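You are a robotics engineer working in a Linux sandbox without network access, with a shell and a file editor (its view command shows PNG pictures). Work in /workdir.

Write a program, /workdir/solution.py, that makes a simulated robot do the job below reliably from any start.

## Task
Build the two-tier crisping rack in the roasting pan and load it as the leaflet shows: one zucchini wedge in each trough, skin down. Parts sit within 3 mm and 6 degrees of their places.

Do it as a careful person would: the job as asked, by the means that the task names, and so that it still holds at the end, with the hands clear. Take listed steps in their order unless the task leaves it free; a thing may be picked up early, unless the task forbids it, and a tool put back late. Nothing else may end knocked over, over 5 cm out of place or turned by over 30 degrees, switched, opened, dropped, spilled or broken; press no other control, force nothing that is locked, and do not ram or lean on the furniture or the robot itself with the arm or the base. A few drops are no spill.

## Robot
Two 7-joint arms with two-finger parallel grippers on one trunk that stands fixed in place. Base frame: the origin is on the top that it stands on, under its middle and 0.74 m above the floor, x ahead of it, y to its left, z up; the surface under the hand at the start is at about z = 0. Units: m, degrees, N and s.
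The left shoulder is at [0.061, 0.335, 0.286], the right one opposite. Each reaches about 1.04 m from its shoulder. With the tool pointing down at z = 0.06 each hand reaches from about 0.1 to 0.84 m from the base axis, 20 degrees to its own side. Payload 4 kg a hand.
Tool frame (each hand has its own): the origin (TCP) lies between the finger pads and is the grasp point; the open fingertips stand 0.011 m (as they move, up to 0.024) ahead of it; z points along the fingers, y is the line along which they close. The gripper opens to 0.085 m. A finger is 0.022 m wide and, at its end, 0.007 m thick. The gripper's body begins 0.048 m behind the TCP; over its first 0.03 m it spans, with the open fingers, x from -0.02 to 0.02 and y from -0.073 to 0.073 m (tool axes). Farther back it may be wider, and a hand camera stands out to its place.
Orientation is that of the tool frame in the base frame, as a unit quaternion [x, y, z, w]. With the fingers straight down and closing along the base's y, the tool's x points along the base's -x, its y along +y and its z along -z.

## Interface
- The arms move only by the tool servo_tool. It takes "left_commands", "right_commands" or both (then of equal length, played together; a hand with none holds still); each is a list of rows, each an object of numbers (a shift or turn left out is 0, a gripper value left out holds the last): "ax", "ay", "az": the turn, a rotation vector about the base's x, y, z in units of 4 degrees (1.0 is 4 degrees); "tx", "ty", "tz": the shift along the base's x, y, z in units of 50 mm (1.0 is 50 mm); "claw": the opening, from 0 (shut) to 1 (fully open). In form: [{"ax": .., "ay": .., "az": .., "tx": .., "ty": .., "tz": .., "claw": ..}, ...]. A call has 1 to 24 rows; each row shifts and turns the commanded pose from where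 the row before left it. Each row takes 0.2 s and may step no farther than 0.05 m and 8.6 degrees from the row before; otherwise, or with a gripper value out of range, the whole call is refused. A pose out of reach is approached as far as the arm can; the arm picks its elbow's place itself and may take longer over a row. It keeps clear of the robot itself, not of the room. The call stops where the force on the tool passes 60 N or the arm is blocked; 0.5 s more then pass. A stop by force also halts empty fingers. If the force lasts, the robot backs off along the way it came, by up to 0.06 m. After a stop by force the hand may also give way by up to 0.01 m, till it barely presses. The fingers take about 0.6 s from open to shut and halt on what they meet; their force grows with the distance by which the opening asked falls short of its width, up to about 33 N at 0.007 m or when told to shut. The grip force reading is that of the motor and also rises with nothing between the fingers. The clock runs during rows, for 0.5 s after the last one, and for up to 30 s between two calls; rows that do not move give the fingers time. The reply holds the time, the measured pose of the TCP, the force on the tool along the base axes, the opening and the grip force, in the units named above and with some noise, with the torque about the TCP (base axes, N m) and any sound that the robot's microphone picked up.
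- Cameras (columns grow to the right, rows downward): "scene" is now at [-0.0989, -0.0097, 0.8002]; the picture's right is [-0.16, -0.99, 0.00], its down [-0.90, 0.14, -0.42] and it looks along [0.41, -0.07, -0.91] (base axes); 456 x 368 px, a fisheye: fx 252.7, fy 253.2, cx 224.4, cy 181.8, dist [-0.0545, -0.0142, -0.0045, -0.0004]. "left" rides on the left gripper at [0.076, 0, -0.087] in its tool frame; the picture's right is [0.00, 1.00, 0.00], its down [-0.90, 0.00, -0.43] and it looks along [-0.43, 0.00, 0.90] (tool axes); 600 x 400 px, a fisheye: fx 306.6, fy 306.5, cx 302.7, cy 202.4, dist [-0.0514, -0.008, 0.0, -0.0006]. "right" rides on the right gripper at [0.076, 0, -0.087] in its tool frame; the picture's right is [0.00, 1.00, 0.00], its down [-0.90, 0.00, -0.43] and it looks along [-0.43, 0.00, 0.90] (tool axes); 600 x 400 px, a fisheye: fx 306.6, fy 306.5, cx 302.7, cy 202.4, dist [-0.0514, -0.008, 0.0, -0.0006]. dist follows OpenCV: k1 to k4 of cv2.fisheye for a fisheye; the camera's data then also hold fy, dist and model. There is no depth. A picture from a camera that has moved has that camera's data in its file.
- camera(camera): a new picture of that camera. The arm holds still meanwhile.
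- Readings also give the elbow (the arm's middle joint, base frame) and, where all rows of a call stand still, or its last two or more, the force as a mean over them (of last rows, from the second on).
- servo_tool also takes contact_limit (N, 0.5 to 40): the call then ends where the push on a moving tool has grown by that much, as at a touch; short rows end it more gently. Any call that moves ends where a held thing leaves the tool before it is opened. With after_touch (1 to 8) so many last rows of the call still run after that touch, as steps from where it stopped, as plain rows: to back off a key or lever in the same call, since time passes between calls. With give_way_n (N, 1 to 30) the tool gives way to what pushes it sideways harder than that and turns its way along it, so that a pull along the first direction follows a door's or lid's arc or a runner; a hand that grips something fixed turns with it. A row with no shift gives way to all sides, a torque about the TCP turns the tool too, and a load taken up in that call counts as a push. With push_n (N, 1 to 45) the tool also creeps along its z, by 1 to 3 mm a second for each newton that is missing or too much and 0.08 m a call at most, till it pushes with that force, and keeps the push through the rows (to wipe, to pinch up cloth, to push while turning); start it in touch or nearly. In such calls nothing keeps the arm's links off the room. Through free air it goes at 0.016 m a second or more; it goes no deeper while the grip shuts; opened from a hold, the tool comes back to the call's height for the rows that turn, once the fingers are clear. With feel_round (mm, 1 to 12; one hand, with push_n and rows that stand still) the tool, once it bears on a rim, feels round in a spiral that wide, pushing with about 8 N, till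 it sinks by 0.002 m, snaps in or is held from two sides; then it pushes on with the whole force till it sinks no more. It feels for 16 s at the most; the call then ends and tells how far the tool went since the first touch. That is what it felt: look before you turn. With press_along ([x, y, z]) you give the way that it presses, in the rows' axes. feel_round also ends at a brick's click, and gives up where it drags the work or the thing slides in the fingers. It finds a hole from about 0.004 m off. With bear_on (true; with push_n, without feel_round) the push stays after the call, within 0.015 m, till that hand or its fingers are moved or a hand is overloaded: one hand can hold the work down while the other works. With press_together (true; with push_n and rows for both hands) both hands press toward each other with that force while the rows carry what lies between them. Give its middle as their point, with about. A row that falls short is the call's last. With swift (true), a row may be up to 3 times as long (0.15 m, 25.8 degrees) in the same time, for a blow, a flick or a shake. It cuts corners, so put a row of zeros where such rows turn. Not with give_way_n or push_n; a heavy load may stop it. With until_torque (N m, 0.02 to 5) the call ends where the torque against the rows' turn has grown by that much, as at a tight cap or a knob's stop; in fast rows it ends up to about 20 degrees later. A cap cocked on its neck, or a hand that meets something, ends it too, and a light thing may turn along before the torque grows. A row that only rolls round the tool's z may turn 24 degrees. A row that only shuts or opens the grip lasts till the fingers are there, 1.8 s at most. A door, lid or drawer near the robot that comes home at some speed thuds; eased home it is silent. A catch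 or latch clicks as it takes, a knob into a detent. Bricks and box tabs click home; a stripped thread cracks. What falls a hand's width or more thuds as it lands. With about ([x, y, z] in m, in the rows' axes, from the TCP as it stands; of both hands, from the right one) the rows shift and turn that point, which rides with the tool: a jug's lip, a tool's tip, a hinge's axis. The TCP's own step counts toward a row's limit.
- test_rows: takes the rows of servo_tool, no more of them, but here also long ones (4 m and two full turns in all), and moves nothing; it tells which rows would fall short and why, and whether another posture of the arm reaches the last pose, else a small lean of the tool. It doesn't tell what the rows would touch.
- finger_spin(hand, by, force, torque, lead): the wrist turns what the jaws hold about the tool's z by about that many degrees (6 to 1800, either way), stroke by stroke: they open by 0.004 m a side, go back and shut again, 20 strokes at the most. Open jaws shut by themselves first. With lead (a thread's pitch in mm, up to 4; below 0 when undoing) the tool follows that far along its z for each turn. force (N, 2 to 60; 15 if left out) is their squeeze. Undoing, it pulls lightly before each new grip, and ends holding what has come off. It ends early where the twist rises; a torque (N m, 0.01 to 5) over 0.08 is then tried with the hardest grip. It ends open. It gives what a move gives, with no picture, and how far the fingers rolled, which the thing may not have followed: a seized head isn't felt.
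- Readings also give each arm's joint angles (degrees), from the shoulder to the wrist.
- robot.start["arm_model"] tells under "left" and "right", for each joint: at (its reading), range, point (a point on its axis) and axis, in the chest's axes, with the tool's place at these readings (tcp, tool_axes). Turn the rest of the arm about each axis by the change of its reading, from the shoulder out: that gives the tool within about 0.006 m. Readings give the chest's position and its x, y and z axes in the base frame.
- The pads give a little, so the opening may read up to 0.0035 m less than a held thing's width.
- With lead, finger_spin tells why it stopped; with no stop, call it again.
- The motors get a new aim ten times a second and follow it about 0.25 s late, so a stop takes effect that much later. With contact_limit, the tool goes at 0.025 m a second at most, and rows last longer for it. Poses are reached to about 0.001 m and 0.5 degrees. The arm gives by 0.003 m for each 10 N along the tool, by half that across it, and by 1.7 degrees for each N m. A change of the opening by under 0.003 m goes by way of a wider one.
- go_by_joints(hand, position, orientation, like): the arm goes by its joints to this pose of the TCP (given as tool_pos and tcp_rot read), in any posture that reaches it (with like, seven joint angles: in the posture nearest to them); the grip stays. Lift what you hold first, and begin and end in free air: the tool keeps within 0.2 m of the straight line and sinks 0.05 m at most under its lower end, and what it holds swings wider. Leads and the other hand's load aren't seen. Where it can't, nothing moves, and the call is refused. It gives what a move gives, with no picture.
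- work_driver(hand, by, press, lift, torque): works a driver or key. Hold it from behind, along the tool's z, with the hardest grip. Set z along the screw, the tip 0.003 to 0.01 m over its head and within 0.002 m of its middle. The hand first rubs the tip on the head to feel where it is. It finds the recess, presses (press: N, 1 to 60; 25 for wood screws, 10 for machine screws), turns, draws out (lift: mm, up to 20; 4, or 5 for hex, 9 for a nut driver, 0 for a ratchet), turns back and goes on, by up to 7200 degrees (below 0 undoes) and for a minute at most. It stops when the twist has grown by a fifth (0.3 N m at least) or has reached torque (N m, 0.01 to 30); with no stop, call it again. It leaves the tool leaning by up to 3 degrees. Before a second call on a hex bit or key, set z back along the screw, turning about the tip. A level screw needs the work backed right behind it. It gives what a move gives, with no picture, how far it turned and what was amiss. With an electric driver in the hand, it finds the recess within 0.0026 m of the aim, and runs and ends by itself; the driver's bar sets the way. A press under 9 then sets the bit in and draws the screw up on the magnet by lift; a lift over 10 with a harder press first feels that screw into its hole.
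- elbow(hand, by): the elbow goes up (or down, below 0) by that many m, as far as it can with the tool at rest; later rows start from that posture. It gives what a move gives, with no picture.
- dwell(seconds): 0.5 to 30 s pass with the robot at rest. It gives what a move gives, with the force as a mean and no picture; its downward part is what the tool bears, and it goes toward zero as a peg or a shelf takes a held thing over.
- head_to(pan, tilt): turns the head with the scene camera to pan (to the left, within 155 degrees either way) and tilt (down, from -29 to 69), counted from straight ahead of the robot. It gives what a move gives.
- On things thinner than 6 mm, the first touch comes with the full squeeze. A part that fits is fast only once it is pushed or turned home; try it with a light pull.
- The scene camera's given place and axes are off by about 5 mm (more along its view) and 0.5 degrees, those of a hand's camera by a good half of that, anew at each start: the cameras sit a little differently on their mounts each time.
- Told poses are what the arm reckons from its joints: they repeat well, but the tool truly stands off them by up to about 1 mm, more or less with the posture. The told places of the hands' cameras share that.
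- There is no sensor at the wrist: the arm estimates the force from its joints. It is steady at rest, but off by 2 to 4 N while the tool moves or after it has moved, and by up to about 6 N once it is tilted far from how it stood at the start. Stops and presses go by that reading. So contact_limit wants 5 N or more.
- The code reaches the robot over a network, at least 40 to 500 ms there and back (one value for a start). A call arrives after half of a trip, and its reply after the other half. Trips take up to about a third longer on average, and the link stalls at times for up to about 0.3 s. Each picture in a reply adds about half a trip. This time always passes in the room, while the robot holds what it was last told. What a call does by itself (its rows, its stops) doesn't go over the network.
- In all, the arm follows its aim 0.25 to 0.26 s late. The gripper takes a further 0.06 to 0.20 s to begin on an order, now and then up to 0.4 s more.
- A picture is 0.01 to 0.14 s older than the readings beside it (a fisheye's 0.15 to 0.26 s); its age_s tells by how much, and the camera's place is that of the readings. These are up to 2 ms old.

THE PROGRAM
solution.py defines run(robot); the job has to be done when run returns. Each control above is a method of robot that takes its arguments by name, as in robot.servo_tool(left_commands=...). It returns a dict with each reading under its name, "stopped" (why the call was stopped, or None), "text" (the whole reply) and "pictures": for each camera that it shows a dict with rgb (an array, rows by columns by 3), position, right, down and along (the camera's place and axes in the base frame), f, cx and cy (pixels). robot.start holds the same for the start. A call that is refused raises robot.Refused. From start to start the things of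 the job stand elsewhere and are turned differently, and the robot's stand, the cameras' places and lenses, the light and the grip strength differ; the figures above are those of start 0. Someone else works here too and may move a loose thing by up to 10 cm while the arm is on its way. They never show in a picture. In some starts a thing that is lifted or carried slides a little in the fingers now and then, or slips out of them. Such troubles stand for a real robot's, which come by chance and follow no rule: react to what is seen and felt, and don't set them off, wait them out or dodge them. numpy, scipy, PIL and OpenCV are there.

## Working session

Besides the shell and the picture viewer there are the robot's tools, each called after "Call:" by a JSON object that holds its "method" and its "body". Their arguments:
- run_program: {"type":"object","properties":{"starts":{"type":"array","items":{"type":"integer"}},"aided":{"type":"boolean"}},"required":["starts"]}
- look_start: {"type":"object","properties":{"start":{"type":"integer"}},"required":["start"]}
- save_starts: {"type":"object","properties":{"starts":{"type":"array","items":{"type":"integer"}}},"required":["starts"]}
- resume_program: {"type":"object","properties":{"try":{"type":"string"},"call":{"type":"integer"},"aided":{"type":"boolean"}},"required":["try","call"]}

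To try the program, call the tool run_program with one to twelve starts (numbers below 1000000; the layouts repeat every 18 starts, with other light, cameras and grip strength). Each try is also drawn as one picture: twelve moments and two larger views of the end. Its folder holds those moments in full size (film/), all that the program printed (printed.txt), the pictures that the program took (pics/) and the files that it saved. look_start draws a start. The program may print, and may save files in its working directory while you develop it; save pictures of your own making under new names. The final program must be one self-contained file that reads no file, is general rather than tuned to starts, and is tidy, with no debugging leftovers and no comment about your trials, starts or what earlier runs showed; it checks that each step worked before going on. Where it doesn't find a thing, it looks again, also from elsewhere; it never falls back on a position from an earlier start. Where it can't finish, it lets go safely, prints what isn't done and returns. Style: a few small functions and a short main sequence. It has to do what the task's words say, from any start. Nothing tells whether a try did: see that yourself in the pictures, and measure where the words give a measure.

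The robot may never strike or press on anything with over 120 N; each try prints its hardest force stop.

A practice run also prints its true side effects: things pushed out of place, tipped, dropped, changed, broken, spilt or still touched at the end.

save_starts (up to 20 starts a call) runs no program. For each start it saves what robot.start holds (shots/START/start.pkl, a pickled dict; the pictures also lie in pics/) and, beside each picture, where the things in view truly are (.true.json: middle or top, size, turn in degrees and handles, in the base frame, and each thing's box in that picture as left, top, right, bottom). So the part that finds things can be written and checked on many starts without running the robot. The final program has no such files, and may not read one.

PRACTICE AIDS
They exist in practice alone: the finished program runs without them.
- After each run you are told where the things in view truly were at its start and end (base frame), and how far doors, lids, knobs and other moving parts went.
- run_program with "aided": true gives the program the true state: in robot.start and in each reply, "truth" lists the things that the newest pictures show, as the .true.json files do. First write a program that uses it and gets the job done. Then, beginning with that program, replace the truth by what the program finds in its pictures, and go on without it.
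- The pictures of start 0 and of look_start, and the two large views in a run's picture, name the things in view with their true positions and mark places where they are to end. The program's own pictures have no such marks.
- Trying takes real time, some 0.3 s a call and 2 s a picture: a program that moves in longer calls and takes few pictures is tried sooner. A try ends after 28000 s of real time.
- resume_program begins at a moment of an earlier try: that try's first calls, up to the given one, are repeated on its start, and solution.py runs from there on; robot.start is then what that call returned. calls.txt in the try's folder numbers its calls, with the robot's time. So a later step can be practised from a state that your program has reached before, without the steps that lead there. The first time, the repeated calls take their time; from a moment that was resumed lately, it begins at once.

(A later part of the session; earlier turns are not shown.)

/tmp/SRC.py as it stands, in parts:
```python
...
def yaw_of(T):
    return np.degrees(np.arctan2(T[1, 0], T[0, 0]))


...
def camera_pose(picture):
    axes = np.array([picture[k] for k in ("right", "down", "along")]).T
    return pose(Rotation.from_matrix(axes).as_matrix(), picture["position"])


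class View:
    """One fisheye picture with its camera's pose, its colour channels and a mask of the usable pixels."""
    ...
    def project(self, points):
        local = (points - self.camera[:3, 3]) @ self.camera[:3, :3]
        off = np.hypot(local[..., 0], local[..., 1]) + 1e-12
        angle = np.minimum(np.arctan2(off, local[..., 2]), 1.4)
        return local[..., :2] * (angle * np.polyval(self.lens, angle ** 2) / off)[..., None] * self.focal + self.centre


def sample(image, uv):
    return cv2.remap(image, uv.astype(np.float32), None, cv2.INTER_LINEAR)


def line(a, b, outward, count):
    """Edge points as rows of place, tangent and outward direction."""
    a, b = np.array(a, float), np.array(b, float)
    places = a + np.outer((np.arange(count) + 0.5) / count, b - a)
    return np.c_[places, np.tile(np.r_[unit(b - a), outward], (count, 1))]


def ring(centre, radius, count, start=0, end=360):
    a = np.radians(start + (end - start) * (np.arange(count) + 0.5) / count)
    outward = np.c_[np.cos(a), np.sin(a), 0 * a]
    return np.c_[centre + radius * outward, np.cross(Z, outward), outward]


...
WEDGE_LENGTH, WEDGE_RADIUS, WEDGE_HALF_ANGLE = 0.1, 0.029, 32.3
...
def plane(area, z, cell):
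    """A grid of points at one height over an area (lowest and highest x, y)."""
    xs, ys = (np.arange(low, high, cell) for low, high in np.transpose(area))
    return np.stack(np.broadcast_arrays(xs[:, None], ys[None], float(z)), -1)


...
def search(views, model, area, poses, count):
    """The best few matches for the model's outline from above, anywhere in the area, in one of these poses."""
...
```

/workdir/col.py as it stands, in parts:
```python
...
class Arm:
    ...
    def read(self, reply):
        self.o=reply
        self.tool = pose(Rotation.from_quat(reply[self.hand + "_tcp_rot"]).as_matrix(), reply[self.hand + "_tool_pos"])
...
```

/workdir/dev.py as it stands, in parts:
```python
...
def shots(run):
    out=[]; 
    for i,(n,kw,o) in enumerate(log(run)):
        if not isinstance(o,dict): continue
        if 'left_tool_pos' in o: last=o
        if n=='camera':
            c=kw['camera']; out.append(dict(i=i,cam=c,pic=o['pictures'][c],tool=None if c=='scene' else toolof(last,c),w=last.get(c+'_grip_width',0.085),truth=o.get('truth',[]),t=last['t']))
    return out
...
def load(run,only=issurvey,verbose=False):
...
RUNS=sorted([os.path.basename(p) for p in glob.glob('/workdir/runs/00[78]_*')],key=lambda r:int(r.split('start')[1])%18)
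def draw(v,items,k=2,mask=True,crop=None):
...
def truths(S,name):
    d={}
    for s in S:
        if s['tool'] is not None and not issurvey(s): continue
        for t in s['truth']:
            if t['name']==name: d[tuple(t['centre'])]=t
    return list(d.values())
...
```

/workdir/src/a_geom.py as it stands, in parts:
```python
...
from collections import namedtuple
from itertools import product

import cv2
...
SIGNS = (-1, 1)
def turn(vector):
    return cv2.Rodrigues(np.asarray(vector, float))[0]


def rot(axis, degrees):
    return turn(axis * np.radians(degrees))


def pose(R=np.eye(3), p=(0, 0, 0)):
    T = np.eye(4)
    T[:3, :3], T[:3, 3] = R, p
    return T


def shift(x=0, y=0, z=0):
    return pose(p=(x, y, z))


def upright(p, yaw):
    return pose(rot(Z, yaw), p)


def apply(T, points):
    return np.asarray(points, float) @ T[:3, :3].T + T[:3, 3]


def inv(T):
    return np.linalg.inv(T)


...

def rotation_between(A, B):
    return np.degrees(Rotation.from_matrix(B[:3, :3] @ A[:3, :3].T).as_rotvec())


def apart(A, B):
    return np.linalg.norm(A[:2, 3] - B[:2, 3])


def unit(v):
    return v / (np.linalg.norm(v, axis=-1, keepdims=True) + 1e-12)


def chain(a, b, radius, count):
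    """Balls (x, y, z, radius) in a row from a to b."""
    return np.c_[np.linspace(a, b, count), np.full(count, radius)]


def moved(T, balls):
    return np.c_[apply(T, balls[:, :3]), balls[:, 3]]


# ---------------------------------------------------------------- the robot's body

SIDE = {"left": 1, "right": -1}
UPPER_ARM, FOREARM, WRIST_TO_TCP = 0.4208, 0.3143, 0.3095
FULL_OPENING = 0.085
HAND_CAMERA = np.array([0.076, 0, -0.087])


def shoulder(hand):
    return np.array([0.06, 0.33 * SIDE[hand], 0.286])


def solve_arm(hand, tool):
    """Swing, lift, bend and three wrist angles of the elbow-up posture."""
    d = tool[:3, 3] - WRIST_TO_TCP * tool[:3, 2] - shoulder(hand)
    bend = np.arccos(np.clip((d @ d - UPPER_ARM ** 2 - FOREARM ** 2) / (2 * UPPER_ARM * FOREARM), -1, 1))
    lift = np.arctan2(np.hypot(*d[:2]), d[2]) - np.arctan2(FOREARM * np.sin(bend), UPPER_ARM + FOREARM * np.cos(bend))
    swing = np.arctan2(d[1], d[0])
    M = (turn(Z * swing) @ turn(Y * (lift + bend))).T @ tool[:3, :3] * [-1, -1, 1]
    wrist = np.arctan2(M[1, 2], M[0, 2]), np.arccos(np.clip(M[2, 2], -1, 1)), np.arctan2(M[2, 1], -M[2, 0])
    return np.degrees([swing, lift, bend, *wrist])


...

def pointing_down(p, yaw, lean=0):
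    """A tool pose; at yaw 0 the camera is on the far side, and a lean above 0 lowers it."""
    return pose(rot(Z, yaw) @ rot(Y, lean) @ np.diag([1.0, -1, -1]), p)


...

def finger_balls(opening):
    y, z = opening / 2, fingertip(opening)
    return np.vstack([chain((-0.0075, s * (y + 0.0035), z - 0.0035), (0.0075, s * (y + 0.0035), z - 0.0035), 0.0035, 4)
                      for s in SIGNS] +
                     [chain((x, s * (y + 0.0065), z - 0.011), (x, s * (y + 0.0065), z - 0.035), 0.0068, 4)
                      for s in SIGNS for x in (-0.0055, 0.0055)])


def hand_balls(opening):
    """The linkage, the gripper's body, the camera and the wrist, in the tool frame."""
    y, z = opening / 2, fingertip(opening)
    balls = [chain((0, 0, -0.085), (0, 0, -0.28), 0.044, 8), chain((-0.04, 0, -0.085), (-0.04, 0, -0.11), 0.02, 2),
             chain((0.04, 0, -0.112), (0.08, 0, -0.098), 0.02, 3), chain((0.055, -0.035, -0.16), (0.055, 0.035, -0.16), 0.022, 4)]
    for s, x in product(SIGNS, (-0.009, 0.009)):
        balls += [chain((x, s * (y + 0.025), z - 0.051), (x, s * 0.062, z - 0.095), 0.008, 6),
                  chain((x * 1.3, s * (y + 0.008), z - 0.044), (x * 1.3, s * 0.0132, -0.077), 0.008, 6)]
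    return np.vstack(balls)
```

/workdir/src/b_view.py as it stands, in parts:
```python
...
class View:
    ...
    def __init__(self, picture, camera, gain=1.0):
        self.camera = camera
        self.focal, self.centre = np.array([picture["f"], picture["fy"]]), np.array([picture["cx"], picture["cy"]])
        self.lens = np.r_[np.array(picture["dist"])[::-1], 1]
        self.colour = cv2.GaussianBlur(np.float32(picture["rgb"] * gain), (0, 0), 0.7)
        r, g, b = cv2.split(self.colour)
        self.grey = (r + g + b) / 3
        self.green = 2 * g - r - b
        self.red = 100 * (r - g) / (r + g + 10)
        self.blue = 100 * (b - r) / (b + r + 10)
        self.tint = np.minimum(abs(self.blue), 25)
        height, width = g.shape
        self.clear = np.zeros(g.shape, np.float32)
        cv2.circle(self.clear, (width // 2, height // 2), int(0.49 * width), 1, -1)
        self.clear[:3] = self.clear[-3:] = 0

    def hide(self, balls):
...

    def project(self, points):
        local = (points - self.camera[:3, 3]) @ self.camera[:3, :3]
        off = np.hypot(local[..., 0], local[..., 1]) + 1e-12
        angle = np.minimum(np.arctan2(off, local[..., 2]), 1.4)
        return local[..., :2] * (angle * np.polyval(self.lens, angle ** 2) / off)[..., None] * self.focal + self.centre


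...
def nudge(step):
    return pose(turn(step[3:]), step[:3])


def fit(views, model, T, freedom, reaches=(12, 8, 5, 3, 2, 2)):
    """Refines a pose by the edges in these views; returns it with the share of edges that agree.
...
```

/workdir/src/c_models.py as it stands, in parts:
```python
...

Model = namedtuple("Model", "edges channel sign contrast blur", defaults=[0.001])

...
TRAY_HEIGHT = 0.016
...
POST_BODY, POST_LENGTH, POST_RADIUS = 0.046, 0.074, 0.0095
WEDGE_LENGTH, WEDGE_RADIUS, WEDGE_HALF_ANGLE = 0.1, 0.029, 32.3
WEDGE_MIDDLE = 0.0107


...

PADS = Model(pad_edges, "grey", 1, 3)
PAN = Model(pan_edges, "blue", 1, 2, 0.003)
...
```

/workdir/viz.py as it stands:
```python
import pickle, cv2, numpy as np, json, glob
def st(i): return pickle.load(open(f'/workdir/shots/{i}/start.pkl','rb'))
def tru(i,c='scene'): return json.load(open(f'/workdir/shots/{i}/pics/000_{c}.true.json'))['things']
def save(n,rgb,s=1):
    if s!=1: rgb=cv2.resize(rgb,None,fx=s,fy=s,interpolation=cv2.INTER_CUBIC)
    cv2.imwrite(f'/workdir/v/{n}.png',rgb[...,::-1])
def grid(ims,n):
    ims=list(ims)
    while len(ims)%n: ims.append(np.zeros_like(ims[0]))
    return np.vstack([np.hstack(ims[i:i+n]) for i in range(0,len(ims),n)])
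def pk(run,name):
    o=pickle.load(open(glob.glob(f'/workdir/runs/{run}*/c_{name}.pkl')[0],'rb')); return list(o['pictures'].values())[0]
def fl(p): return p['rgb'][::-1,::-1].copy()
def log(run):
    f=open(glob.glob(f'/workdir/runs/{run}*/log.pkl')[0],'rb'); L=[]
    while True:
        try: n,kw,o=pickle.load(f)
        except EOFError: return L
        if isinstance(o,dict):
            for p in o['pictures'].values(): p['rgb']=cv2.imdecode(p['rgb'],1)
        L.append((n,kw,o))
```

View /workdir/v/a.png

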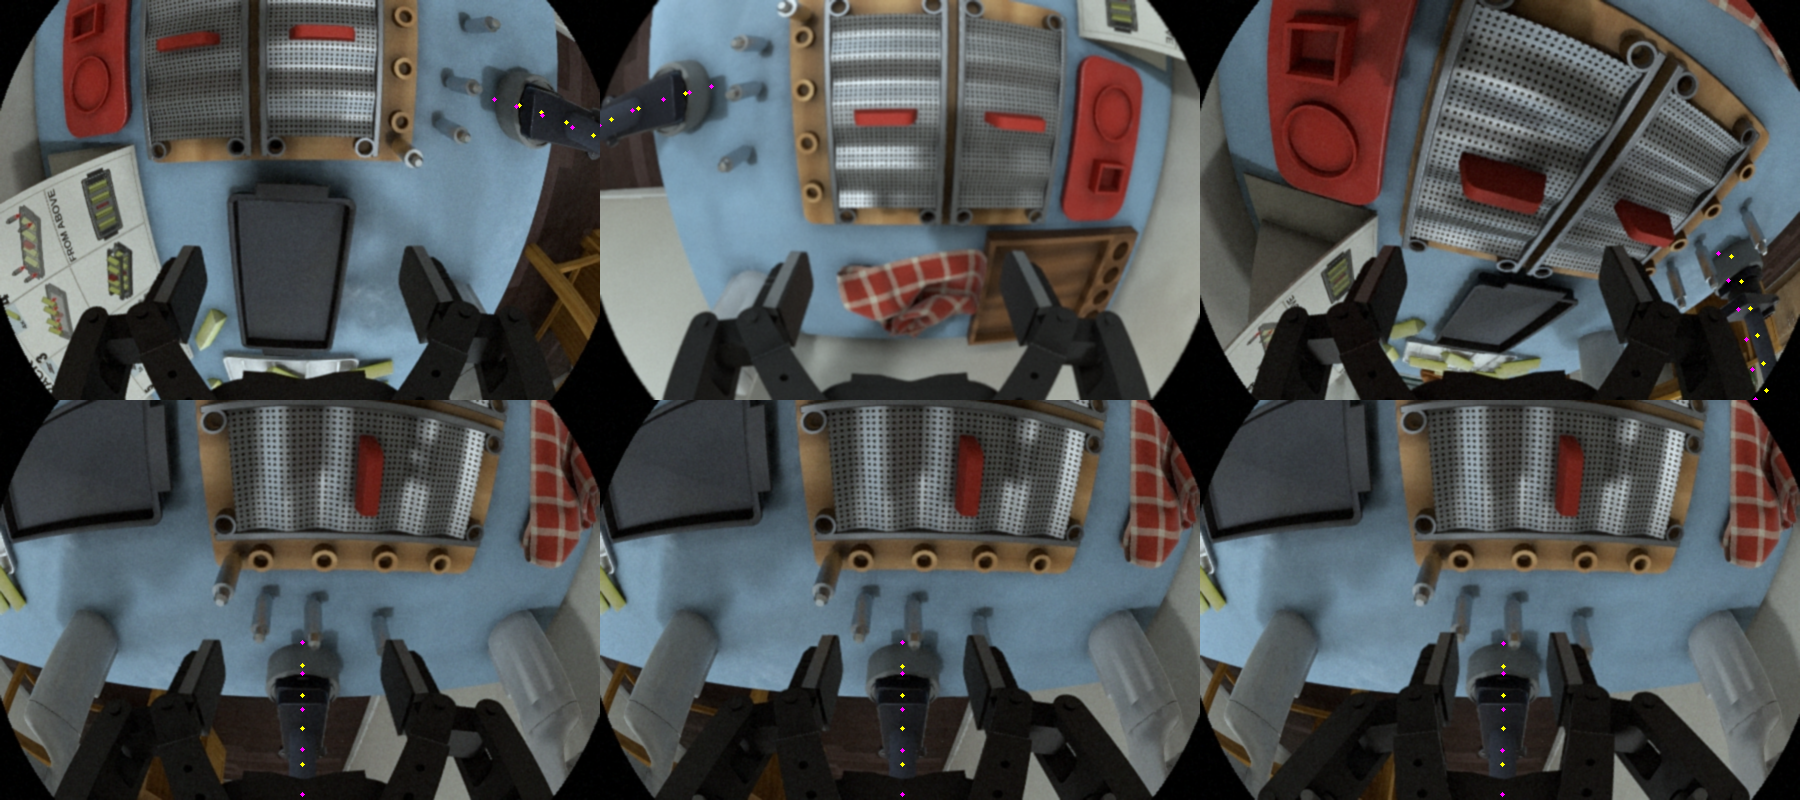

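View /workdir/runs/008_start44/film.png

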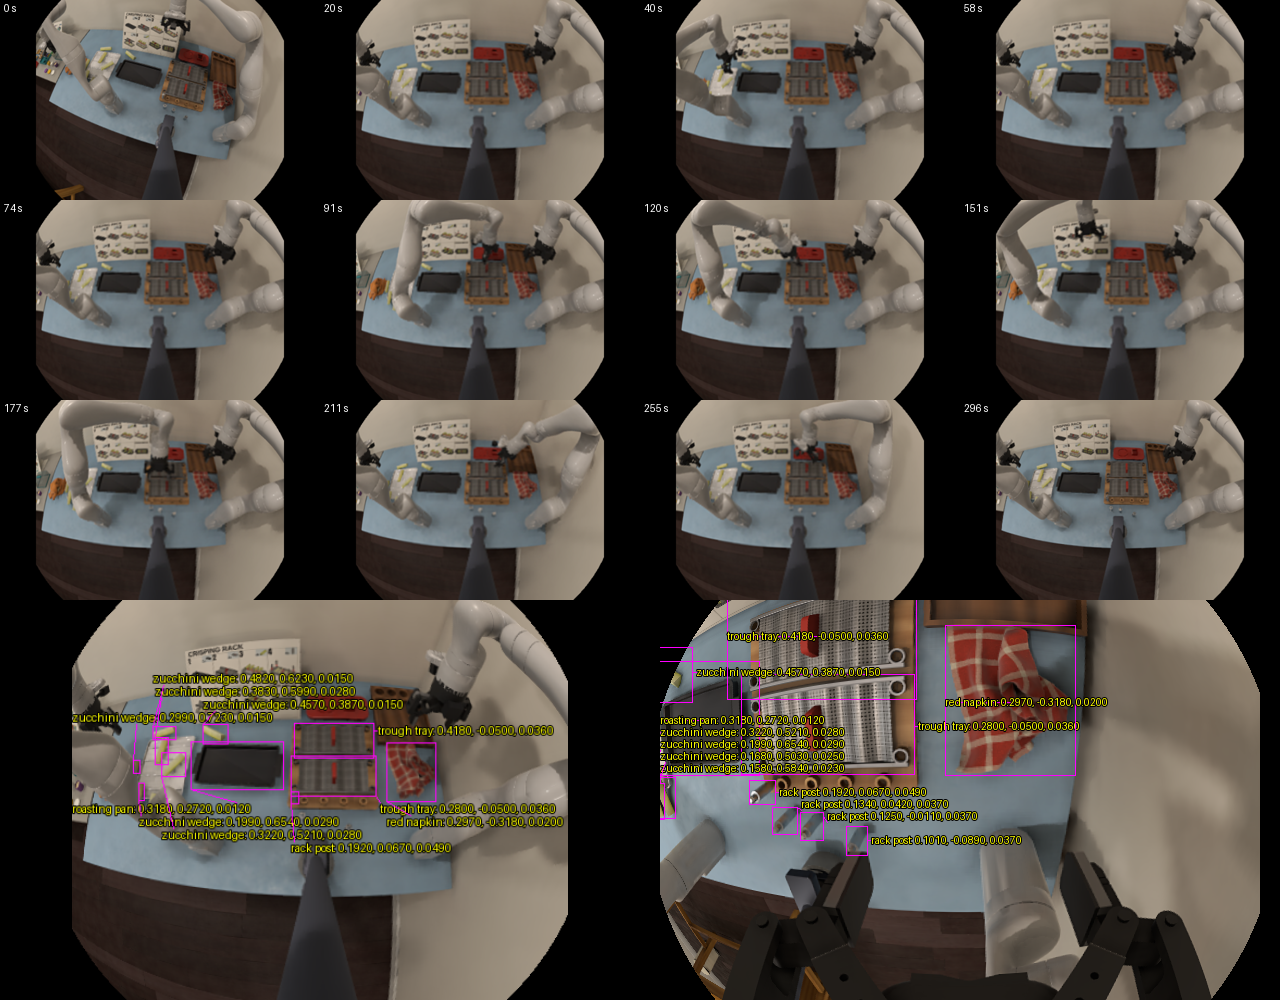

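```bash
cd /workdir; python3 - <<'E'
import re
s=open('src/a_geom.py').read()
s=s.replace('''def moved(T, balls):
    return np.c_[apply(T, balls[:, :3]), balls[:, 3]]
''','''def moved(T, balls):
    return np.c_[apply(T, balls[:, :3]), balls[:, 3]]


def clearance(balls, others, rise=0.0):
    """The least gap between two sets of balls while the first is raised by up to rise."""
    others = others[((others[:, :2] > balls[:, :2].min(0) - 0.12) & (others[:, :2] < balls[:, :2].max(0) + 0.12)).all(1)]
    above = np.maximum(abs(balls[:, 2, None] + rise / 2 - others[:, 2]) - rise / 2, 0)
    gaps = np.sqrt(cdist(balls[:, :2], others[:, :2], "sqeuclidean") + above ** 2) - balls[:, 3, None] - others[:, 3]
    return gaps.min(initial=0.1)
''')
s=s.replace('''def rotation_between(A, B):''','''def tilt_of(T):
    """The angle between a frame's z axis and the vertical line."""
    return np.degrees(np.arccos(min(abs(T[2, 2]), 1)))


def rotation_between(A, B):''')
s=s.replace('''def apart(A, B):''','''def between(A, B, share):
    return pose(turn(np.radians(rotation_between(A, B)) * share) @ A[:3, :3], A[:3, 3] + (B - A)[:3, 3] * share)


def at_height(T, z):
    return shift(z=z - T[2, 3]) @ T


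def apart(A, B):''')
s=s.replace('''HAND_CAMERA = np.array([0.076, 0, -0.087])
''','''HAND_CAMERA = np.array([0.076, 0, -0.087])
MAST = np.r_[chain((0, 0, 0), (0, 0, 0.11), 0.047, 6), chain((0, 0, 0.14), (-0.1, 0, 0.8), 0.04, 20)]
''')
s=s.replace('''def solve_arm(hand, tool):''','''def arm_base(hand):
    return chain(shoulder(hand) * [1, 1, 0], shoulder(hand), 0.05, 12)


def solve_arm(hand, tool):''')
open('src/a_geom.py','w').write(s)

s=open('src/c_models.py').read()
i=s.index('PADS = Model')
s=s[:i]+'''def platter_edges(eye):
    """The outline of the platter that the wedges are served on; its ribs run along y."""
    return np.vstack([line((s * 0.128, -0.1, 0.014), (s * 0.128, 0.1, 0.014), s * X, 30) for s in SIGNS] +
                     [line((-0.112, s * 0.116, 0.014), (0.112, s * 0.116, 0.014), s * Y, 30) for s in SIGNS])


def leaflet_edges(eye):
    """The foot of the standing leaflet; the origin is its middle, and the leaflet leans toward x."""
    return np.vstack([line(-0.205 * Y, 0.205 * Y, -unit(LEAFLET_TOP), 40)] +
                     [line(s * 0.21 * Y, s * 0.21 * Y + LEAFLET_TOP / 3, s * Y, 10) for s in SIGNS])


def frame_balls(x, y, top, radius):
    """Balls round a rectangle's edge, inside these half sizes."""
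    corners = np.array([(1, 1), (-1, 1), (-1, -1), (1, -1), (1, 1)]) * (x - radius, y - radius)
    return np.vstack([chain((*a, top - radius), (*b, top - radius), radius, int(np.hypot(*(b - a)) / radius / 1.4))
                      for a, b in zip(corners, corners[1:])])


PADS = Model(pad_edges, "grey", 1, 3)
HANDLE = Model(handle_edges, "red", -1, 3, 0.0015)
CAP = Model(lambda eye: ring(Z * POST_BODY / 2, POST_RADIUS, 24), "tint", 1, 2, 0.0015)
PAN = Model(pan_edges, "blue", 1, 2, 0.003, "roasting pan", (0.004, 0.004, 0.0005, 0.05, 0.05, 2),
            np.r_[frame_balls(0.0755, 0.144, 0.024, 0.004), frame_balls(0.04, 0.158, 0.024, 0.004)[:11],
                  frame_balls(0.04, -0.15, 0.024, 0.004)[:11]])
TRAY = Model(tray_edges, "grey", -1, 3, 0.001, "tray", (0.003, 0.003, 0.002, 0.5, 0.5, 2),
             np.r_[frame_balls(0.064, 0.131, TRAY_HEIGHT, 0.004), chain((-0.023, 0, 0.042), (0.023, 0, 0.042), 0.006, 7)])
POST = Model(post_edges, "colour", 0, 3, 0.001, "post", (0.003, 0.003, 0.002, 2, 2, 0.01),
             np.r_[chain(-0.016 * Z, 0.016 * Z, POST_RADIUS, 5), chain(-0.0315 * Z, 0.0315 * Z, 0.0055, 2)])
WEDGE = Model(wedge_edges, "green", -1, 5, 0.0025, "wedge", (0.005, 0.004, 0.005, 6, 8, 5),
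              np.vstack([chain((-0.04, 0, 0.011), (0.04, 0, 0.011), 0.009, 9)] +
                        [chain((-0.047, y, z), (0.047, y, z), 0.003, 16) for y, z in ((-0.012, 0.005), (0.012, 0.005), (0, 0.025))]))
PLATTER = Model(platter_edges, "tint", 1, 2, 0.003, "platter", (0.004, 0.004, 0.0005, 0.05, 0.05, 2),
                np.vstack([frame_balls(0.128, 0.116, 0.015, 0.003)] +
                          [chain((x, -0.11, 0.011), (x, 0.11, 0.011), 0.002, 56) for x in (-0.09, -0.03, 0.03, 0.09)]))
LEAFLET = Model(leaflet_edges, "tint", 1, 2, 0.003, "leaflet", (0.005, 0.02, 0.0005, 0.05, 0.05, 2),
                np.vstack([chain((0.012, y, 0), LEAFLET_TOP + (0.012, y, -0.006), 0.012, 18) for y in np.linspace(-0.2, 0.2, 22)]))


'''
s=s.replace('''"edges channel sign contrast blur", defaults=[0.001])''','''"edges channel sign contrast blur name freedom balls", defaults=[0.001, None, None, None])''')
s=s.replace('''WEDGE_MIDDLE = 0.0107
''','''LEAFLET_TOP = np.array([0.125, 0, 0.265])
''')
s=s.replace('''frame_balls(0.04, 0.158, 0.024, 0.004)[:11],
                  frame_balls(0.04, -0.15, 0.024, 0.004)[:11]])''','''frame_balls(0.04, 0.158, 0.024, 0.004)])''')
s=s.replace('''np.r_[frame_balls(0.0755, 0.144, 0.024, 0.004), frame_balls(0.04, 0.158, 0.024, 0.004)])''','''np.vstack([frame_balls(0.0755, 0.144, 0.024, 0.004)] +
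                      [chain((-0.036, s * 0.152, 0.018), (0.036, s * 0.152, 0.018), 0.006, 9) for s in SIGNS]))''')
open('src/c_models.py','w').write(s)
E
cat > t13.py <<'E'
from dev import *
def find_mat(view):
    points=plane([(-0.2,-1.1),(0.9,1.1)],0,0.004); uv=view.project(points)
    blue=sample(cv2.GaussianBlur(view.blue,(0,0),1),uv)
    seen=(sample(view.clear,uv)>0.99)&(sample(view.colour,uv)[...,2]>40)
    mat=cv2.morphologyEx(np.uint8(seen&(blue>np.percentile(blue[seen],90)-7)),cv2.MORPH_OPEN,np.ones((5,5)))
    _,labels,stats,_=cv2.connectedComponentsWithStats(mat)
    big=mat&(stats[labels,cv2.CC_STAT_AREA]>1500)
    ys=points[0,big.sum(0)>25,1]
    return ys.min(),ys.max(),mat*100+big*155
ims=[]
for r in RUNS:
    S=shots(r); s=[s for s in S if s['cam']=='scene'][0]; y0=truths(S,'trough tray')[0]['centre'][1]+0.325
    a,b,m=find_mat(View(s['pic'],camera_pose(s['pic']))); print(r,round(y0,3),round(a-y0,3),round(b-y0,3)); ims.append(np.dstack([m[::-1,::-1]]*3))
save('a',grid(ims,3))
E
python3 t13.py
```

```text
007_start36 -0.125 -0.691 0.721
007_start37 -0.025 -0.691 0.717
007_start38 -0.225 -0.691 1.289
007_start39 0.075 -0.687 0.705
008_start40 0.275 -0.703 0.713
007_start41 -0.025 -0.699 0.701
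007_start42 -0.125 -0.719 0.701
007_start43 0.075 -0.691 0.713
008_start44 0.275 -0.703 0.717
007_start45 -0.025 -0.699 0.705
008_start46 0.275 -0.691 0.705
008_start47 0.225 -0.693 0.691
007_start48 0.075 -0.695 0.721
007_start49 -0.025 -0.711 0.721
007_start50 0.175 -0.683 0.717
007_start51 -0.225 -0.699 1.265
008_start52 0.125 -0.689 0.727
008_start53 -0.125 -0.687 0.709
```

View /workdir/v/a.png

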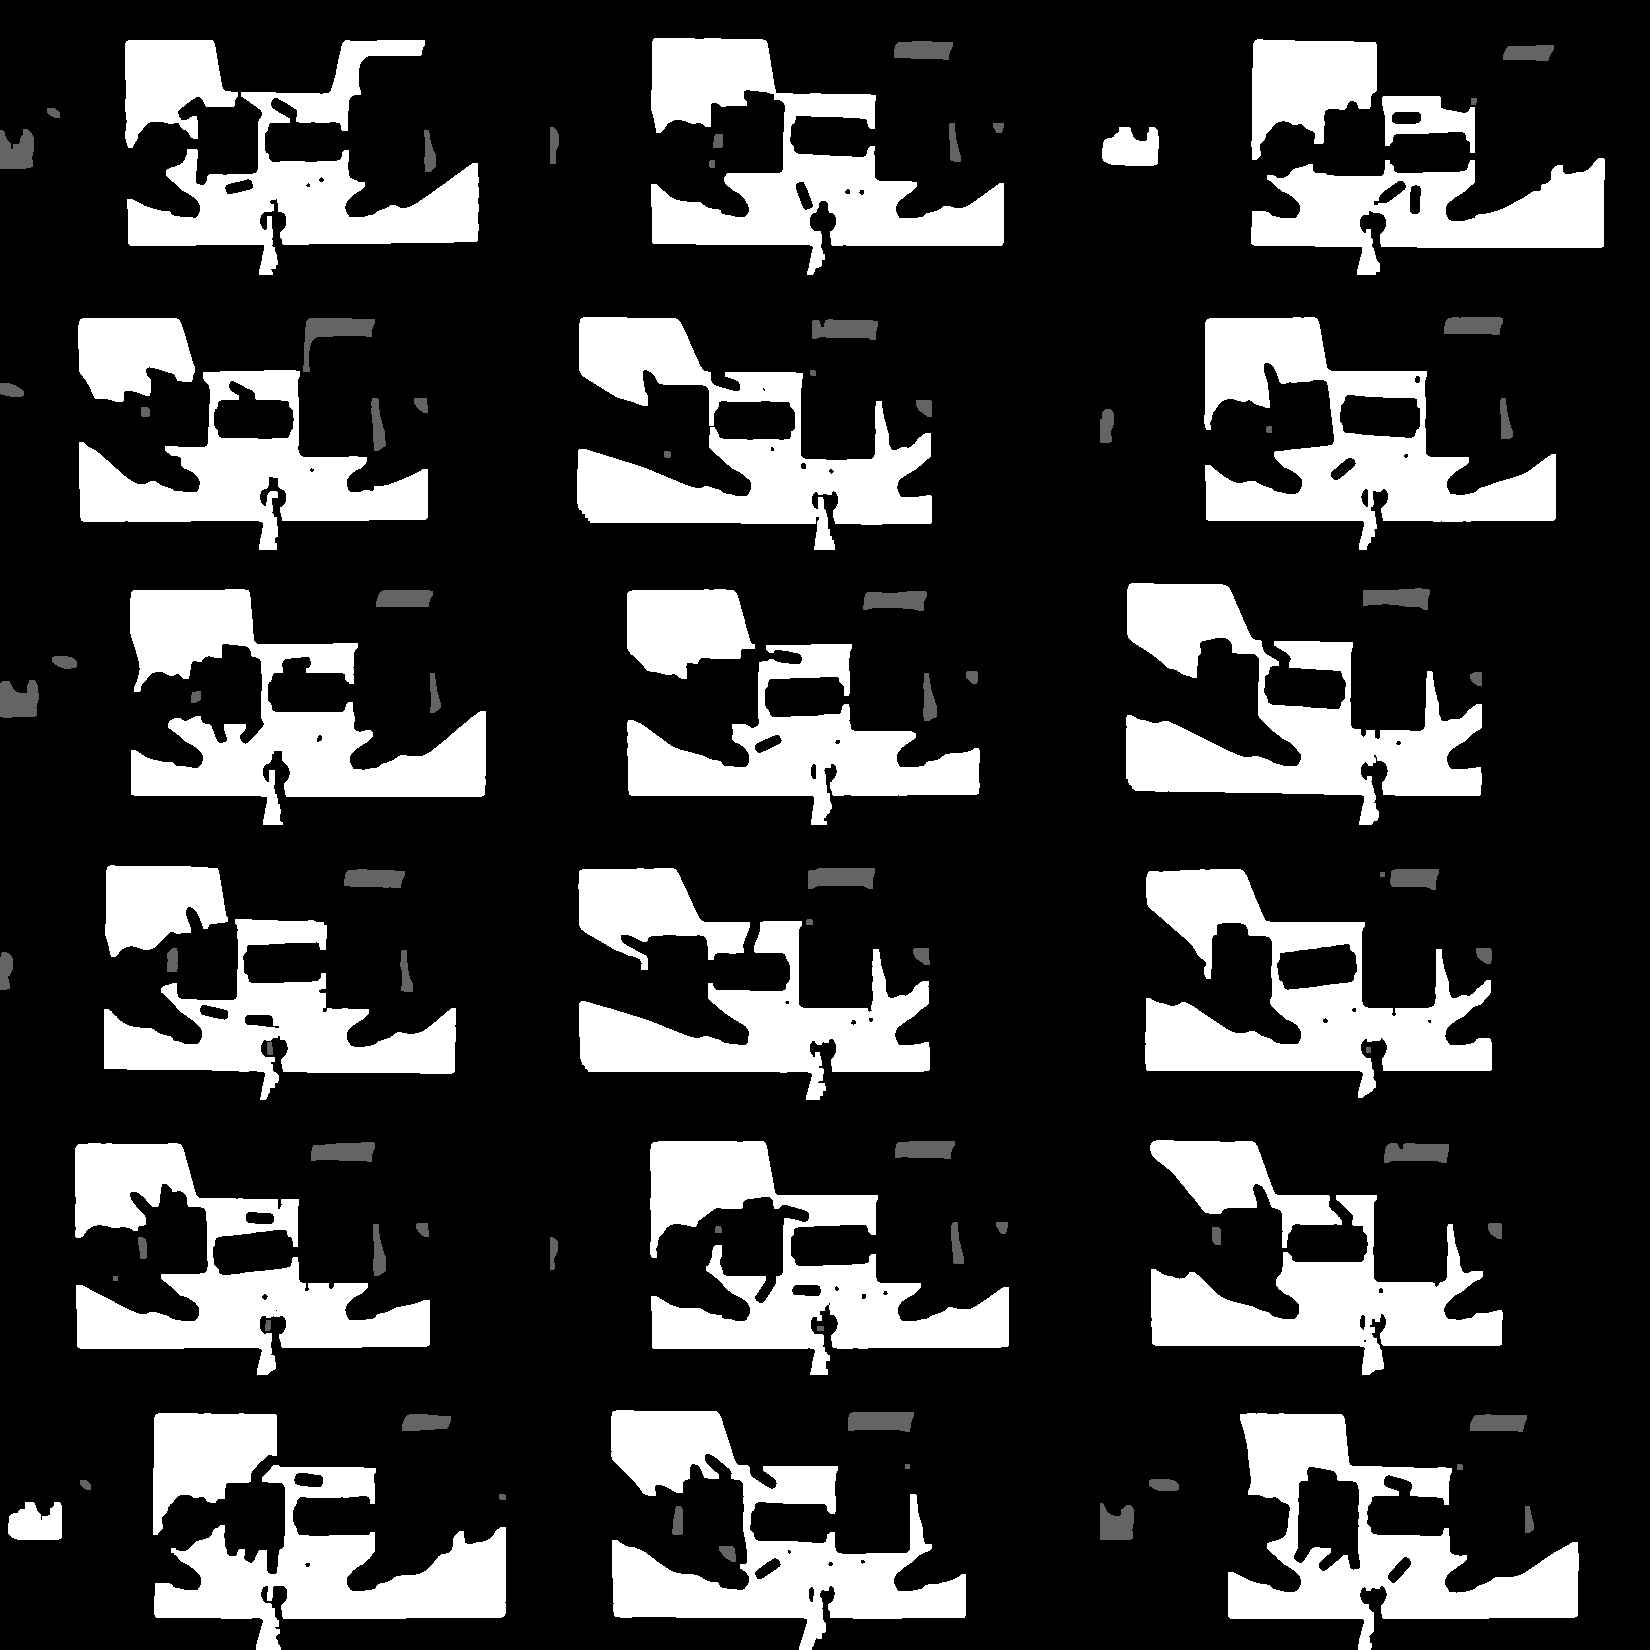

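```bash
cd /workdir; python3 - <<'E'
s=open('src/a_geom.py').read()
s=s.replace('from itertools import product\n','from copy import copy\nfrom functools import lru_cache\nfrom itertools import product\n')
s=s.replace('def finger_balls(','@lru_cache\ndef finger_balls(').replace('def hand_balls(','@lru_cache\ndef hand_balls(')
s=s.replace('''def pointing_down(p, yaw, lean=0):''','''def joint_margin(q):
    return np.minimum(q - (-120, -45, 14, -110, 12, -162), (120, 105, 143, 110, 112, 162) - q).min()


def overhead(hand, T, z):
    """The pose raised to this height and drawn toward the shoulder as far as the arm's reach needs."""
    T = at_height(T, z)
    d = apply(T, -WRIST_TO_TCP * Z) - shoulder(hand)
    return shift(*unit(d[:2]) * min(np.sqrt(0.725 ** 2 - d[2] ** 2) - np.hypot(*d[:2]), 0)) @ T


def pointing_down(p, yaw, lean=0):''')
open('src/a_geom.py','w').write(s)
s=open('src/b_view.py').read()
s=s.replace('''    def project(self, points):''','''    def without(self, things):
        """The same view with these things masked."""
        view = copy(self)
        view.clear = self.clear.copy()
        for thing in things:
            balls = thing.balls()
            outline = self.project(balls[:, None, :3] + balls[:, None, 3:] * np.r_[np.eye(3), -np.eye(3)])
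            cv2.fillConvexPoly(view.clear, cv2.convexHull(np.int32(outline.reshape(-1, 2))), 0)
        return view

    def project(self, points):''')
s=s.replace('''        self.clear[:3] = self.clear[-3:] = 0
''','''        self.clear[:3] = self.clear[-3:] = 0
''')
open('src/b_view.py','w').write(s)
E
cat > src/e_scene.py <<'E'


class Thing:
    """A thing on the mat; with a base (another thing or an arm) it moves along with that."""

    def __init__(self, model, T, share=0.0):
        self.model, self.local, self.share, self.base = model, T, share, None

    @property
    def pose(self):
        return self.base.pose @ self.local if self.base else self.local

    def put(self, T, base):
        self.base, self.local = base, inv(base.pose) @ T if base else T

    def balls(self):
        return moved(self.pose, self.model.balls)

    def overlaps(self, others):
        return any(clearance(self.balls(), other.balls()) < -0.005 for other in others)


def refine(views, model, T, freedom):
    """The best of the fits that begin at T and at poses round it."""
    scale = np.r_[freedom[:3], np.radians(freedom[3:])]
    loose = np.diag(scale)[np.array(freedom) > [0.001] * 3 + [1] * 3]
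    best, share = fit(views, model, T, freedom)
    for step in [k * axis for axis in loose for k in (-2, 2, -4.5, 4.5)]:
        other, other_share = fit(views, model, T @ nudge(step), freedom)
        if other_share > share + 0.04:
            best, share = other, other_share
    return best, share


def find(views, model, area, poses, count, marker=None):
    """Likely things of one model, the best first; a marker is a part of it that is easier to search for."""
    found = []
    for T, _ in search(views, marker or model, area, poses, count):
        near = sorted(views, key=lambda view: apart(view.camera, T))[:7]
        if marker is HANDLE:
            T, _ = fit(near, HANDLE, T, (0.003, 0.003, 0.004, 0.05, 0.05, 3), (5, 3, 2))
        for reaches in ((9, 6, 4), (5, 3, 2, 2)):
            T, share = fit(near, model, T, model.freedom, reaches)
        found.append(Thing(model, T, share))
    return sorted(found, key=lambda thing: -thing.share)


def resting(heights, step, span=180, tipped=np.eye(4)):
    return [upright(Z * z, yaw) @ tipped for z in heights for yaw in range(-span // 2, span // 2, step)]


def find_parts(views, model, area):
    """Likely trays, posts or wedges, in every way that they can lie."""
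    if model is TRAY:
        return find(views, TRAY, area, resting((0.002, 0.012, 0.04, 0.066), 5), 6, HANDLE)
    if model is POST:
        return (find(views, POST, area, [shift(z=0.037), shift(z=0.049)], 20, CAP) +
                find(views, POST, area, resting((0.0095, 0.022, 0.042), 8, tipped=pose(rot(Y, 90))), 20))
    on_side = pose(rot(X, 90 + WEDGE_HALF_ANGLE)) @ shift(z=-WEDGE_RADIUS)
    return (find(views, WEDGE, area, resting((0.002, 0.016, 0.076), 10), 22) +
            find(views, WEDGE, area, resting((0.002, 0.016, 0.076), 10, 360, shift(y=-0.0145) @ on_side), 16))


def find_cloth(views, area):
    """Balls over heaps of cloth and other reddish clutter, taken to rise from their edges."""
    points = plane(area, 0.01, 0.004)
    reddish, seen = np.ones(points.shape[:2], bool), np.zeros(points.shape[:2], bool)
    for view in views:
        uv = view.project(points)
        usable = (sample(view.clear, uv) > 0.99) & (unit(view.camera[:3, 3] - points)[..., 2] > 0.75)
        reddish, seen = reddish & (~usable | (sample(view.red, uv) > 16)), seen | usable
    heap = cv2.morphologyEx(np.uint8(reddish & seen), cv2.MORPH_OPEN, np.ones((6, 6), np.uint8))
    points[..., 2] = np.minimum(0.0045 * cv2.distanceTransform(heap, cv2.DIST_L2, 3) - 0.008, 0.105)
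    points = points[::2, ::2][heap[::2, ::2] > 0]
    return np.c_[points, np.full(len(points), 0.005)]


def find_mat(picture):
    """The y of the mat's right and left edge, from the head camera's picture of the strip round the robot."""
    view = View(picture, camera_pose(picture))
    points = plane([(-0.06, -1.2), (0.06, 1.2)], 0, 0.004)
    uv = view.project(points)
    blue = sample(cv2.GaussianBlur(view.blue, (0, 0), 1), uv)
    seen = (sample(view.clear, uv) > 0.99) & (sample(view.colour, uv)[..., 2] > 40)
    mat = cv2.morphologyEx(np.uint8(seen & (blue > np.percentile(blue[seen], 80) - 7)), cv2.MORPH_OPEN, np.ones((7, 7)))
    ys = points[0, mat.any(0), 1]
    return ys.min(), ys.max()
E
cat > t14.py <<'E'
from dev import *
for r in RUNS:
    V,S=load(r); s=[s for s in S if s['cam']=='scene'][0]; y0=truths(S,'trough tray')[0]['centre'][1]+0.325
    a,b=find_mat(s['pic']); area=[(0.03,a+0.02),(0.6,b-0.02)]
    o='%s %.2f %.2f'%(r[-2:],a-y0,b-y0)
    leaf=find(V,LEAFLET,area,resting((0,),3,60),1)[0]
    for m,name,c in ((TRAY,'trough tray',0.024),(POST,'rack post',0),(WEDGE,'zucchini wedge',0.0145)):
        t0=time.time(); C=sorted(find_parts(V,m,area),key=lambda t:-t.share); keep=[]
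        for t in C:
            p=apply(inv(leaf.pose),t.pose[:3,3])
            if not(p[0]>-0.005 and abs(p[1])<0.23) and not t.overlaps(keep): keep.append(t)
        tr=np.array([t['centre'] for t in truths(S,name)]); n={TRAY.name:2,POST.name:4,WEDGE.name:8}[m.name]
        o+='\n   '+m.name+' %.0fs '%(time.time()-t0)
        for t in keep[:n+2]:
            d=np.linalg.norm(tr-apply(t.pose,Z*c),axis=1).min()
            o+=' %.2f%s%s'%(t.share,'L' if tilt_of(t.pose)>35 else '','/%.0f'%(d*1000) if d<0.02 else '/F')
    print(o)
E
python3 t14.py
```

```text
36 -0.69 0.71
   tray 3s  0.42/2 0.36/3 0.17/F 0.16/F
   post 4s  0.76/2 0.74/2 0.73/2 0.55/2 0.48L/F 0.47/F
   wedge 2s  0.92/2 0.87/2 0.87/1 0.85/5 0.84/3 0.84/3 0.81/4 0.80/1 0.14L/F 0.09L/F
37 -0.69 0.71
   tray 2s  0.66/2 0.61/2 0.19/F 0.18/F
   post 4s  0.89/2 0.89/2 0.86/3 0.82/3 0.58L/F 0.57L/F
   wedge 2s  0.92/2 0.91/2 0.90/2 0.86/3 0.86/1 0.86/3 0.85/2 0.63/3 0.18/F
38 -0.69 0.72
   tray 3s  0.26/F 0.22/F 0.20/F 0.19/F
   post 5s  0.83/3 0.82/2 0.79/1 0.74/1 0.52/F 0.51/F
   wedge 2s  0.96/2 0.95/3 0.92/2 0.91/1 0.91/4 0.77/6 0.71/2 0.69/1 0.31L/F
39 -0.69 0.70
   tray 3s  0.72/1 0.59/1 0.20/F 0.16/F
   post 5s  0.87/1 0.85/0 0.78/1 0.54L/F 0.50/F 0.50L/F
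   wedge 2s  0.98/2 0.94/2 0.91/2 0.91/0 0.86/1 0.86/2 0.80/1 0.61/2 0.17/F 0.10L/F
40 -0.70 0.71
   tray 3s  0.68/1 0.37/19 0.36/F 0.32/F
   post 4s  0.93/1 0.87/1 0.84/1 0.80/1 0.70/F 0.62/F
   wedge 2s  0.94/2 0.91/1 0.89/3 0.86/2 0.86/2 0.83/1 0.78/1 0.70/3 0.20L/F
41 -0.70 0.70
   tray 2s  0.65/4 0.57/4 0.27/F 0.18/F
   post 5s  0.84/3 0.79/4 0.76/3 0.73/3 0.56/F 0.54L/F
   wedge 2s  0.91/2 0.91/3 0.89/3 0.86/2 0.79/2 0.78/3 0.75/2 0.54/2
42 -0.72 0.70
   tray 3s  0.57/1 0.57/1 0.18/F 0.15/F
   post 4s  0.83/1 0.81/2 0.80/1 0.79/1 0.61L/F 0.59L/F
   wedge 2s  0.97/2 0.97/1 0.97/1 0.96/1 0.93/1 0.92/1 0.92/1 0.91/1 0.24/F 0.19/F
43 -0.69 0.71
   tray 3s  0.71/0 0.63/1 0.25/F 0.18/F
   post 5s  0.87/2 0.84/2 0.74/1 0.66/2 0.50L/F 0.50L/F
   wedge 2s  0.97/3 0.95/3 0.94/2 0.91/2 0.90/3 0.89/2 0.88/3 0.71/2 0.29/F
44 -0.70 0.72
   tray 3s  0.77/0 0.65/1 0.36/F 0.27/F
   post 4s  0.88/1 0.85/1 0.84/2 0.81/1 0.67/F 0.64/F
   wedge 2s  0.93/3 0.88/3 0.86/2 0.84/1 0.82/1 0.82/2 0.76/2 0.68/2 0.17/F
45 -0.70 0.71
   tray 2s  0.63/2 0.61/2 0.24/F 0.13/F
   post 4s  0.83/2 0.82/2 0.82/2 0.58/F 0.54L/F 0.51L/F
   wedge 2s  0.98/2 0.94/2 0.91/3 0.90/1 0.82L/10 0.81/1 0.80/1 0.76/4 0.61/F 0.29/F
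46 -0.69 0.70
   tray 2s  0.68/0 0.63/0 0.25/F 0.24/F
   post 4s  0.92/2 0.79/2 0.76/2 0.70/2 0.64/F 0.61/F
   wedge 2s  0.96/3 0.91/3 0.90/2 0.86/3 0.84/2 0.83/2 0.79/1 0.65/10
47 -0.69 0.69
   tray 2s  0.70/1 0.55/1 0.24/F 0.24/F
   post 4s  0.91/2 0.89/1 0.85/2 0.84/2 0.61/F 0.58L/F
   wedge 2s  0.98/5 0.87/3 0.81/3 0.81L/6 0.80/3 0.80/3 0.68/3 0.64L/10 0.58L/15 0.28/F
48 -0.69 0.71
   tray 2s  0.69/0 0.65/1 0.27/F 0.19/F
   post 4s  0.88/1 0.87/1 0.83/0 0.82/1 0.55/F 0.54/F
   wedge 2s  0.98/1 0.96/1 0.93/5 0.91/1 0.86/1 0.83/1 0.83/1 0.69/1 0.28L/F
49 -0.71 0.71
   tray 2s  0.69/2 0.61/2 0.20/F 0.17/F
   post 4s  0.87/1 0.86/2 0.85/2 0.62/F 0.61/14 0.55L/F
   wedge 2s  0.95/1 0.93L/9 0.92/0 0.89/4 0.87/1 0.86/1 0.78/8 0.69/3 0.36/F 0.36L/F
50 -0.69 0.72
   tray 2s  0.78/1 0.69/1 0.24/F 0.15/F
   post 4s  0.90/1 0.88/1 0.86/1 0.83/1 0.69/F 0.66/F
   wedge 2s  0.94/2 0.94/2 0.94/2 0.93/2 0.92/2 0.84/2 0.83/2 0.73/1 0.20L/F
51 -0.70 0.71
   tray 2s  0.46/1 0.18/F 0.14/F 0.08/F
   post 4s  0.83/1 0.71/1 0.68/4 0.62/2 0.53/F 0.50/F
   wedge 2s  0.96/3 0.89/3 0.89/2 0.86/4 0.83/1 0.78/3 0.66/8 0.64/9 0.30L/F 0.25/F
52 -0.69 0.72
   tray 2s  0.76/2 0.66/2 0.26/F 0.19/F
   post 4s  0.87/2 0.85/2 0.84/2 0.77/2 0.62/F 0.57/F
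   wedge 2s  0.97/2 0.92/1 0.92/4 0.86/5 0.86/2 0.79/2 0.74/3 0.69/1 0.43L/F
53 -0.69 0.71
   tray 3s  0.66/0 0.58/1 0.24/F 0.20/F
   post 4s  0.82/1 0.77/1 0.72/1 0.50/F 0.47/F 0.46/F
   wedge 2s  0.95/1 0.92/2 0.91/3 0.90/2 0.90/2 0.89/3 0.88/1 0.86/2
```

```bash
cd /workdir; cat > t15.py <<'E'
from dev import *
ims=[]
for r in ['007_start38','007_start51','007_start36']:
    V,S=load(r); y0=truths(S,'trough tray')[0]['centre'][1]+0.325; area=[(0.03,y0-0.68),(0.6,y0+0.68)]
    C=search(V,HANDLE,area,resting((0.002,0.012,0.04,0.066),5),6)
    print(r,[(T[:3,3].round(3).tolist(),round(yaw_of(T)),round(s,2)) for T,s in C],y0-0.325)
    T=shift(0.28,y0-0.325,0.012); near=sorted(V,key=lambda v:apart(v.camera,T))[:2]
    ims+=[draw(v,[(HANDLE,T),(TRAY,T)],1) for v in near]
save('a',grid(ims,2))
V,S=load('007_start39'); t=[t for t in truths(S,'rack post') if t['tilt']>10][0]; print(t)
area=[(0.03,-0.6),(0.6,0.7)]
for m in (POST,POST._replace(channel='tint',sign=1,contrast=2,blur=0.0015),POST._replace(channel='grey',sign=-1,contrast=3,blur=0.0015)):
    C=search(V,m,area,resting((0.0095,0.022,0.042),8,tipped=pose(rot(Y,90))),60)
    print([(k,T[:3,3].round(3).tolist(),round(s,2)) for k,(T,s) in enumerate(C) if np.linalg.norm(T[:2,3]-t['centre'][:2])<0.02],C[0][1],C[20][1])
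E
python3 t15.py
```

```text
007_start38 [([0.39, -0.518, 0.066], 0, 0.43), ([0.35, -0.745, 0.066], 0, 0.4), ([0.293, -0.838, 0.002], 35, 0.39), ([0.287, -0.518, 0.066], 0, 0.39), ([0.354, -0.775, 0.002], 0, 0.38), ([0.3, -0.79, 0.066], 45, 0.38)] -0.55
007_start51 [([0.388, -0.52, 0.066], 0, 0.45), ([0.284, -0.52, 0.066], 0, 0.4), ([0.28, -0.552, 0.002], 0, 0.39), ([0.298, -0.79, 0.066], 45, 0.37), ([0.293, -0.835, 0.002], 30, 0.37), ([0.347, -0.748, 0.066], -5, 0.36)] -0.55
007_start36 [([0.282, -0.445, 0.012], 0, 0.5), ([0.415, -0.445, 0.012], 0, 0.44), ([0.388, -0.436, 0.066], 0, 0.43), ([0.352, -0.67, 0.002], -5, 0.37), ([0.527, -0.506, 0.002], -90, 0.36), ([0.381, -0.641, 0.04], 85, 0.36)] -0.45
{'name': 'rack post', 'centre': [0.147, -0.396, 0.009], 'size': [0.019, 0.019, 0.074], 'yaw': 70.0, 'tilt': 90, 'foot_top_z': [-0.004, 0.023]}
[] 0.8485121130943298 0.7451068162918091
[(8, [0.149, -0.398, 0.01], 0.4)] 0.43637615442276 0.35197409987449646
[] 0.6184418201446533 0.5059325695037842
```

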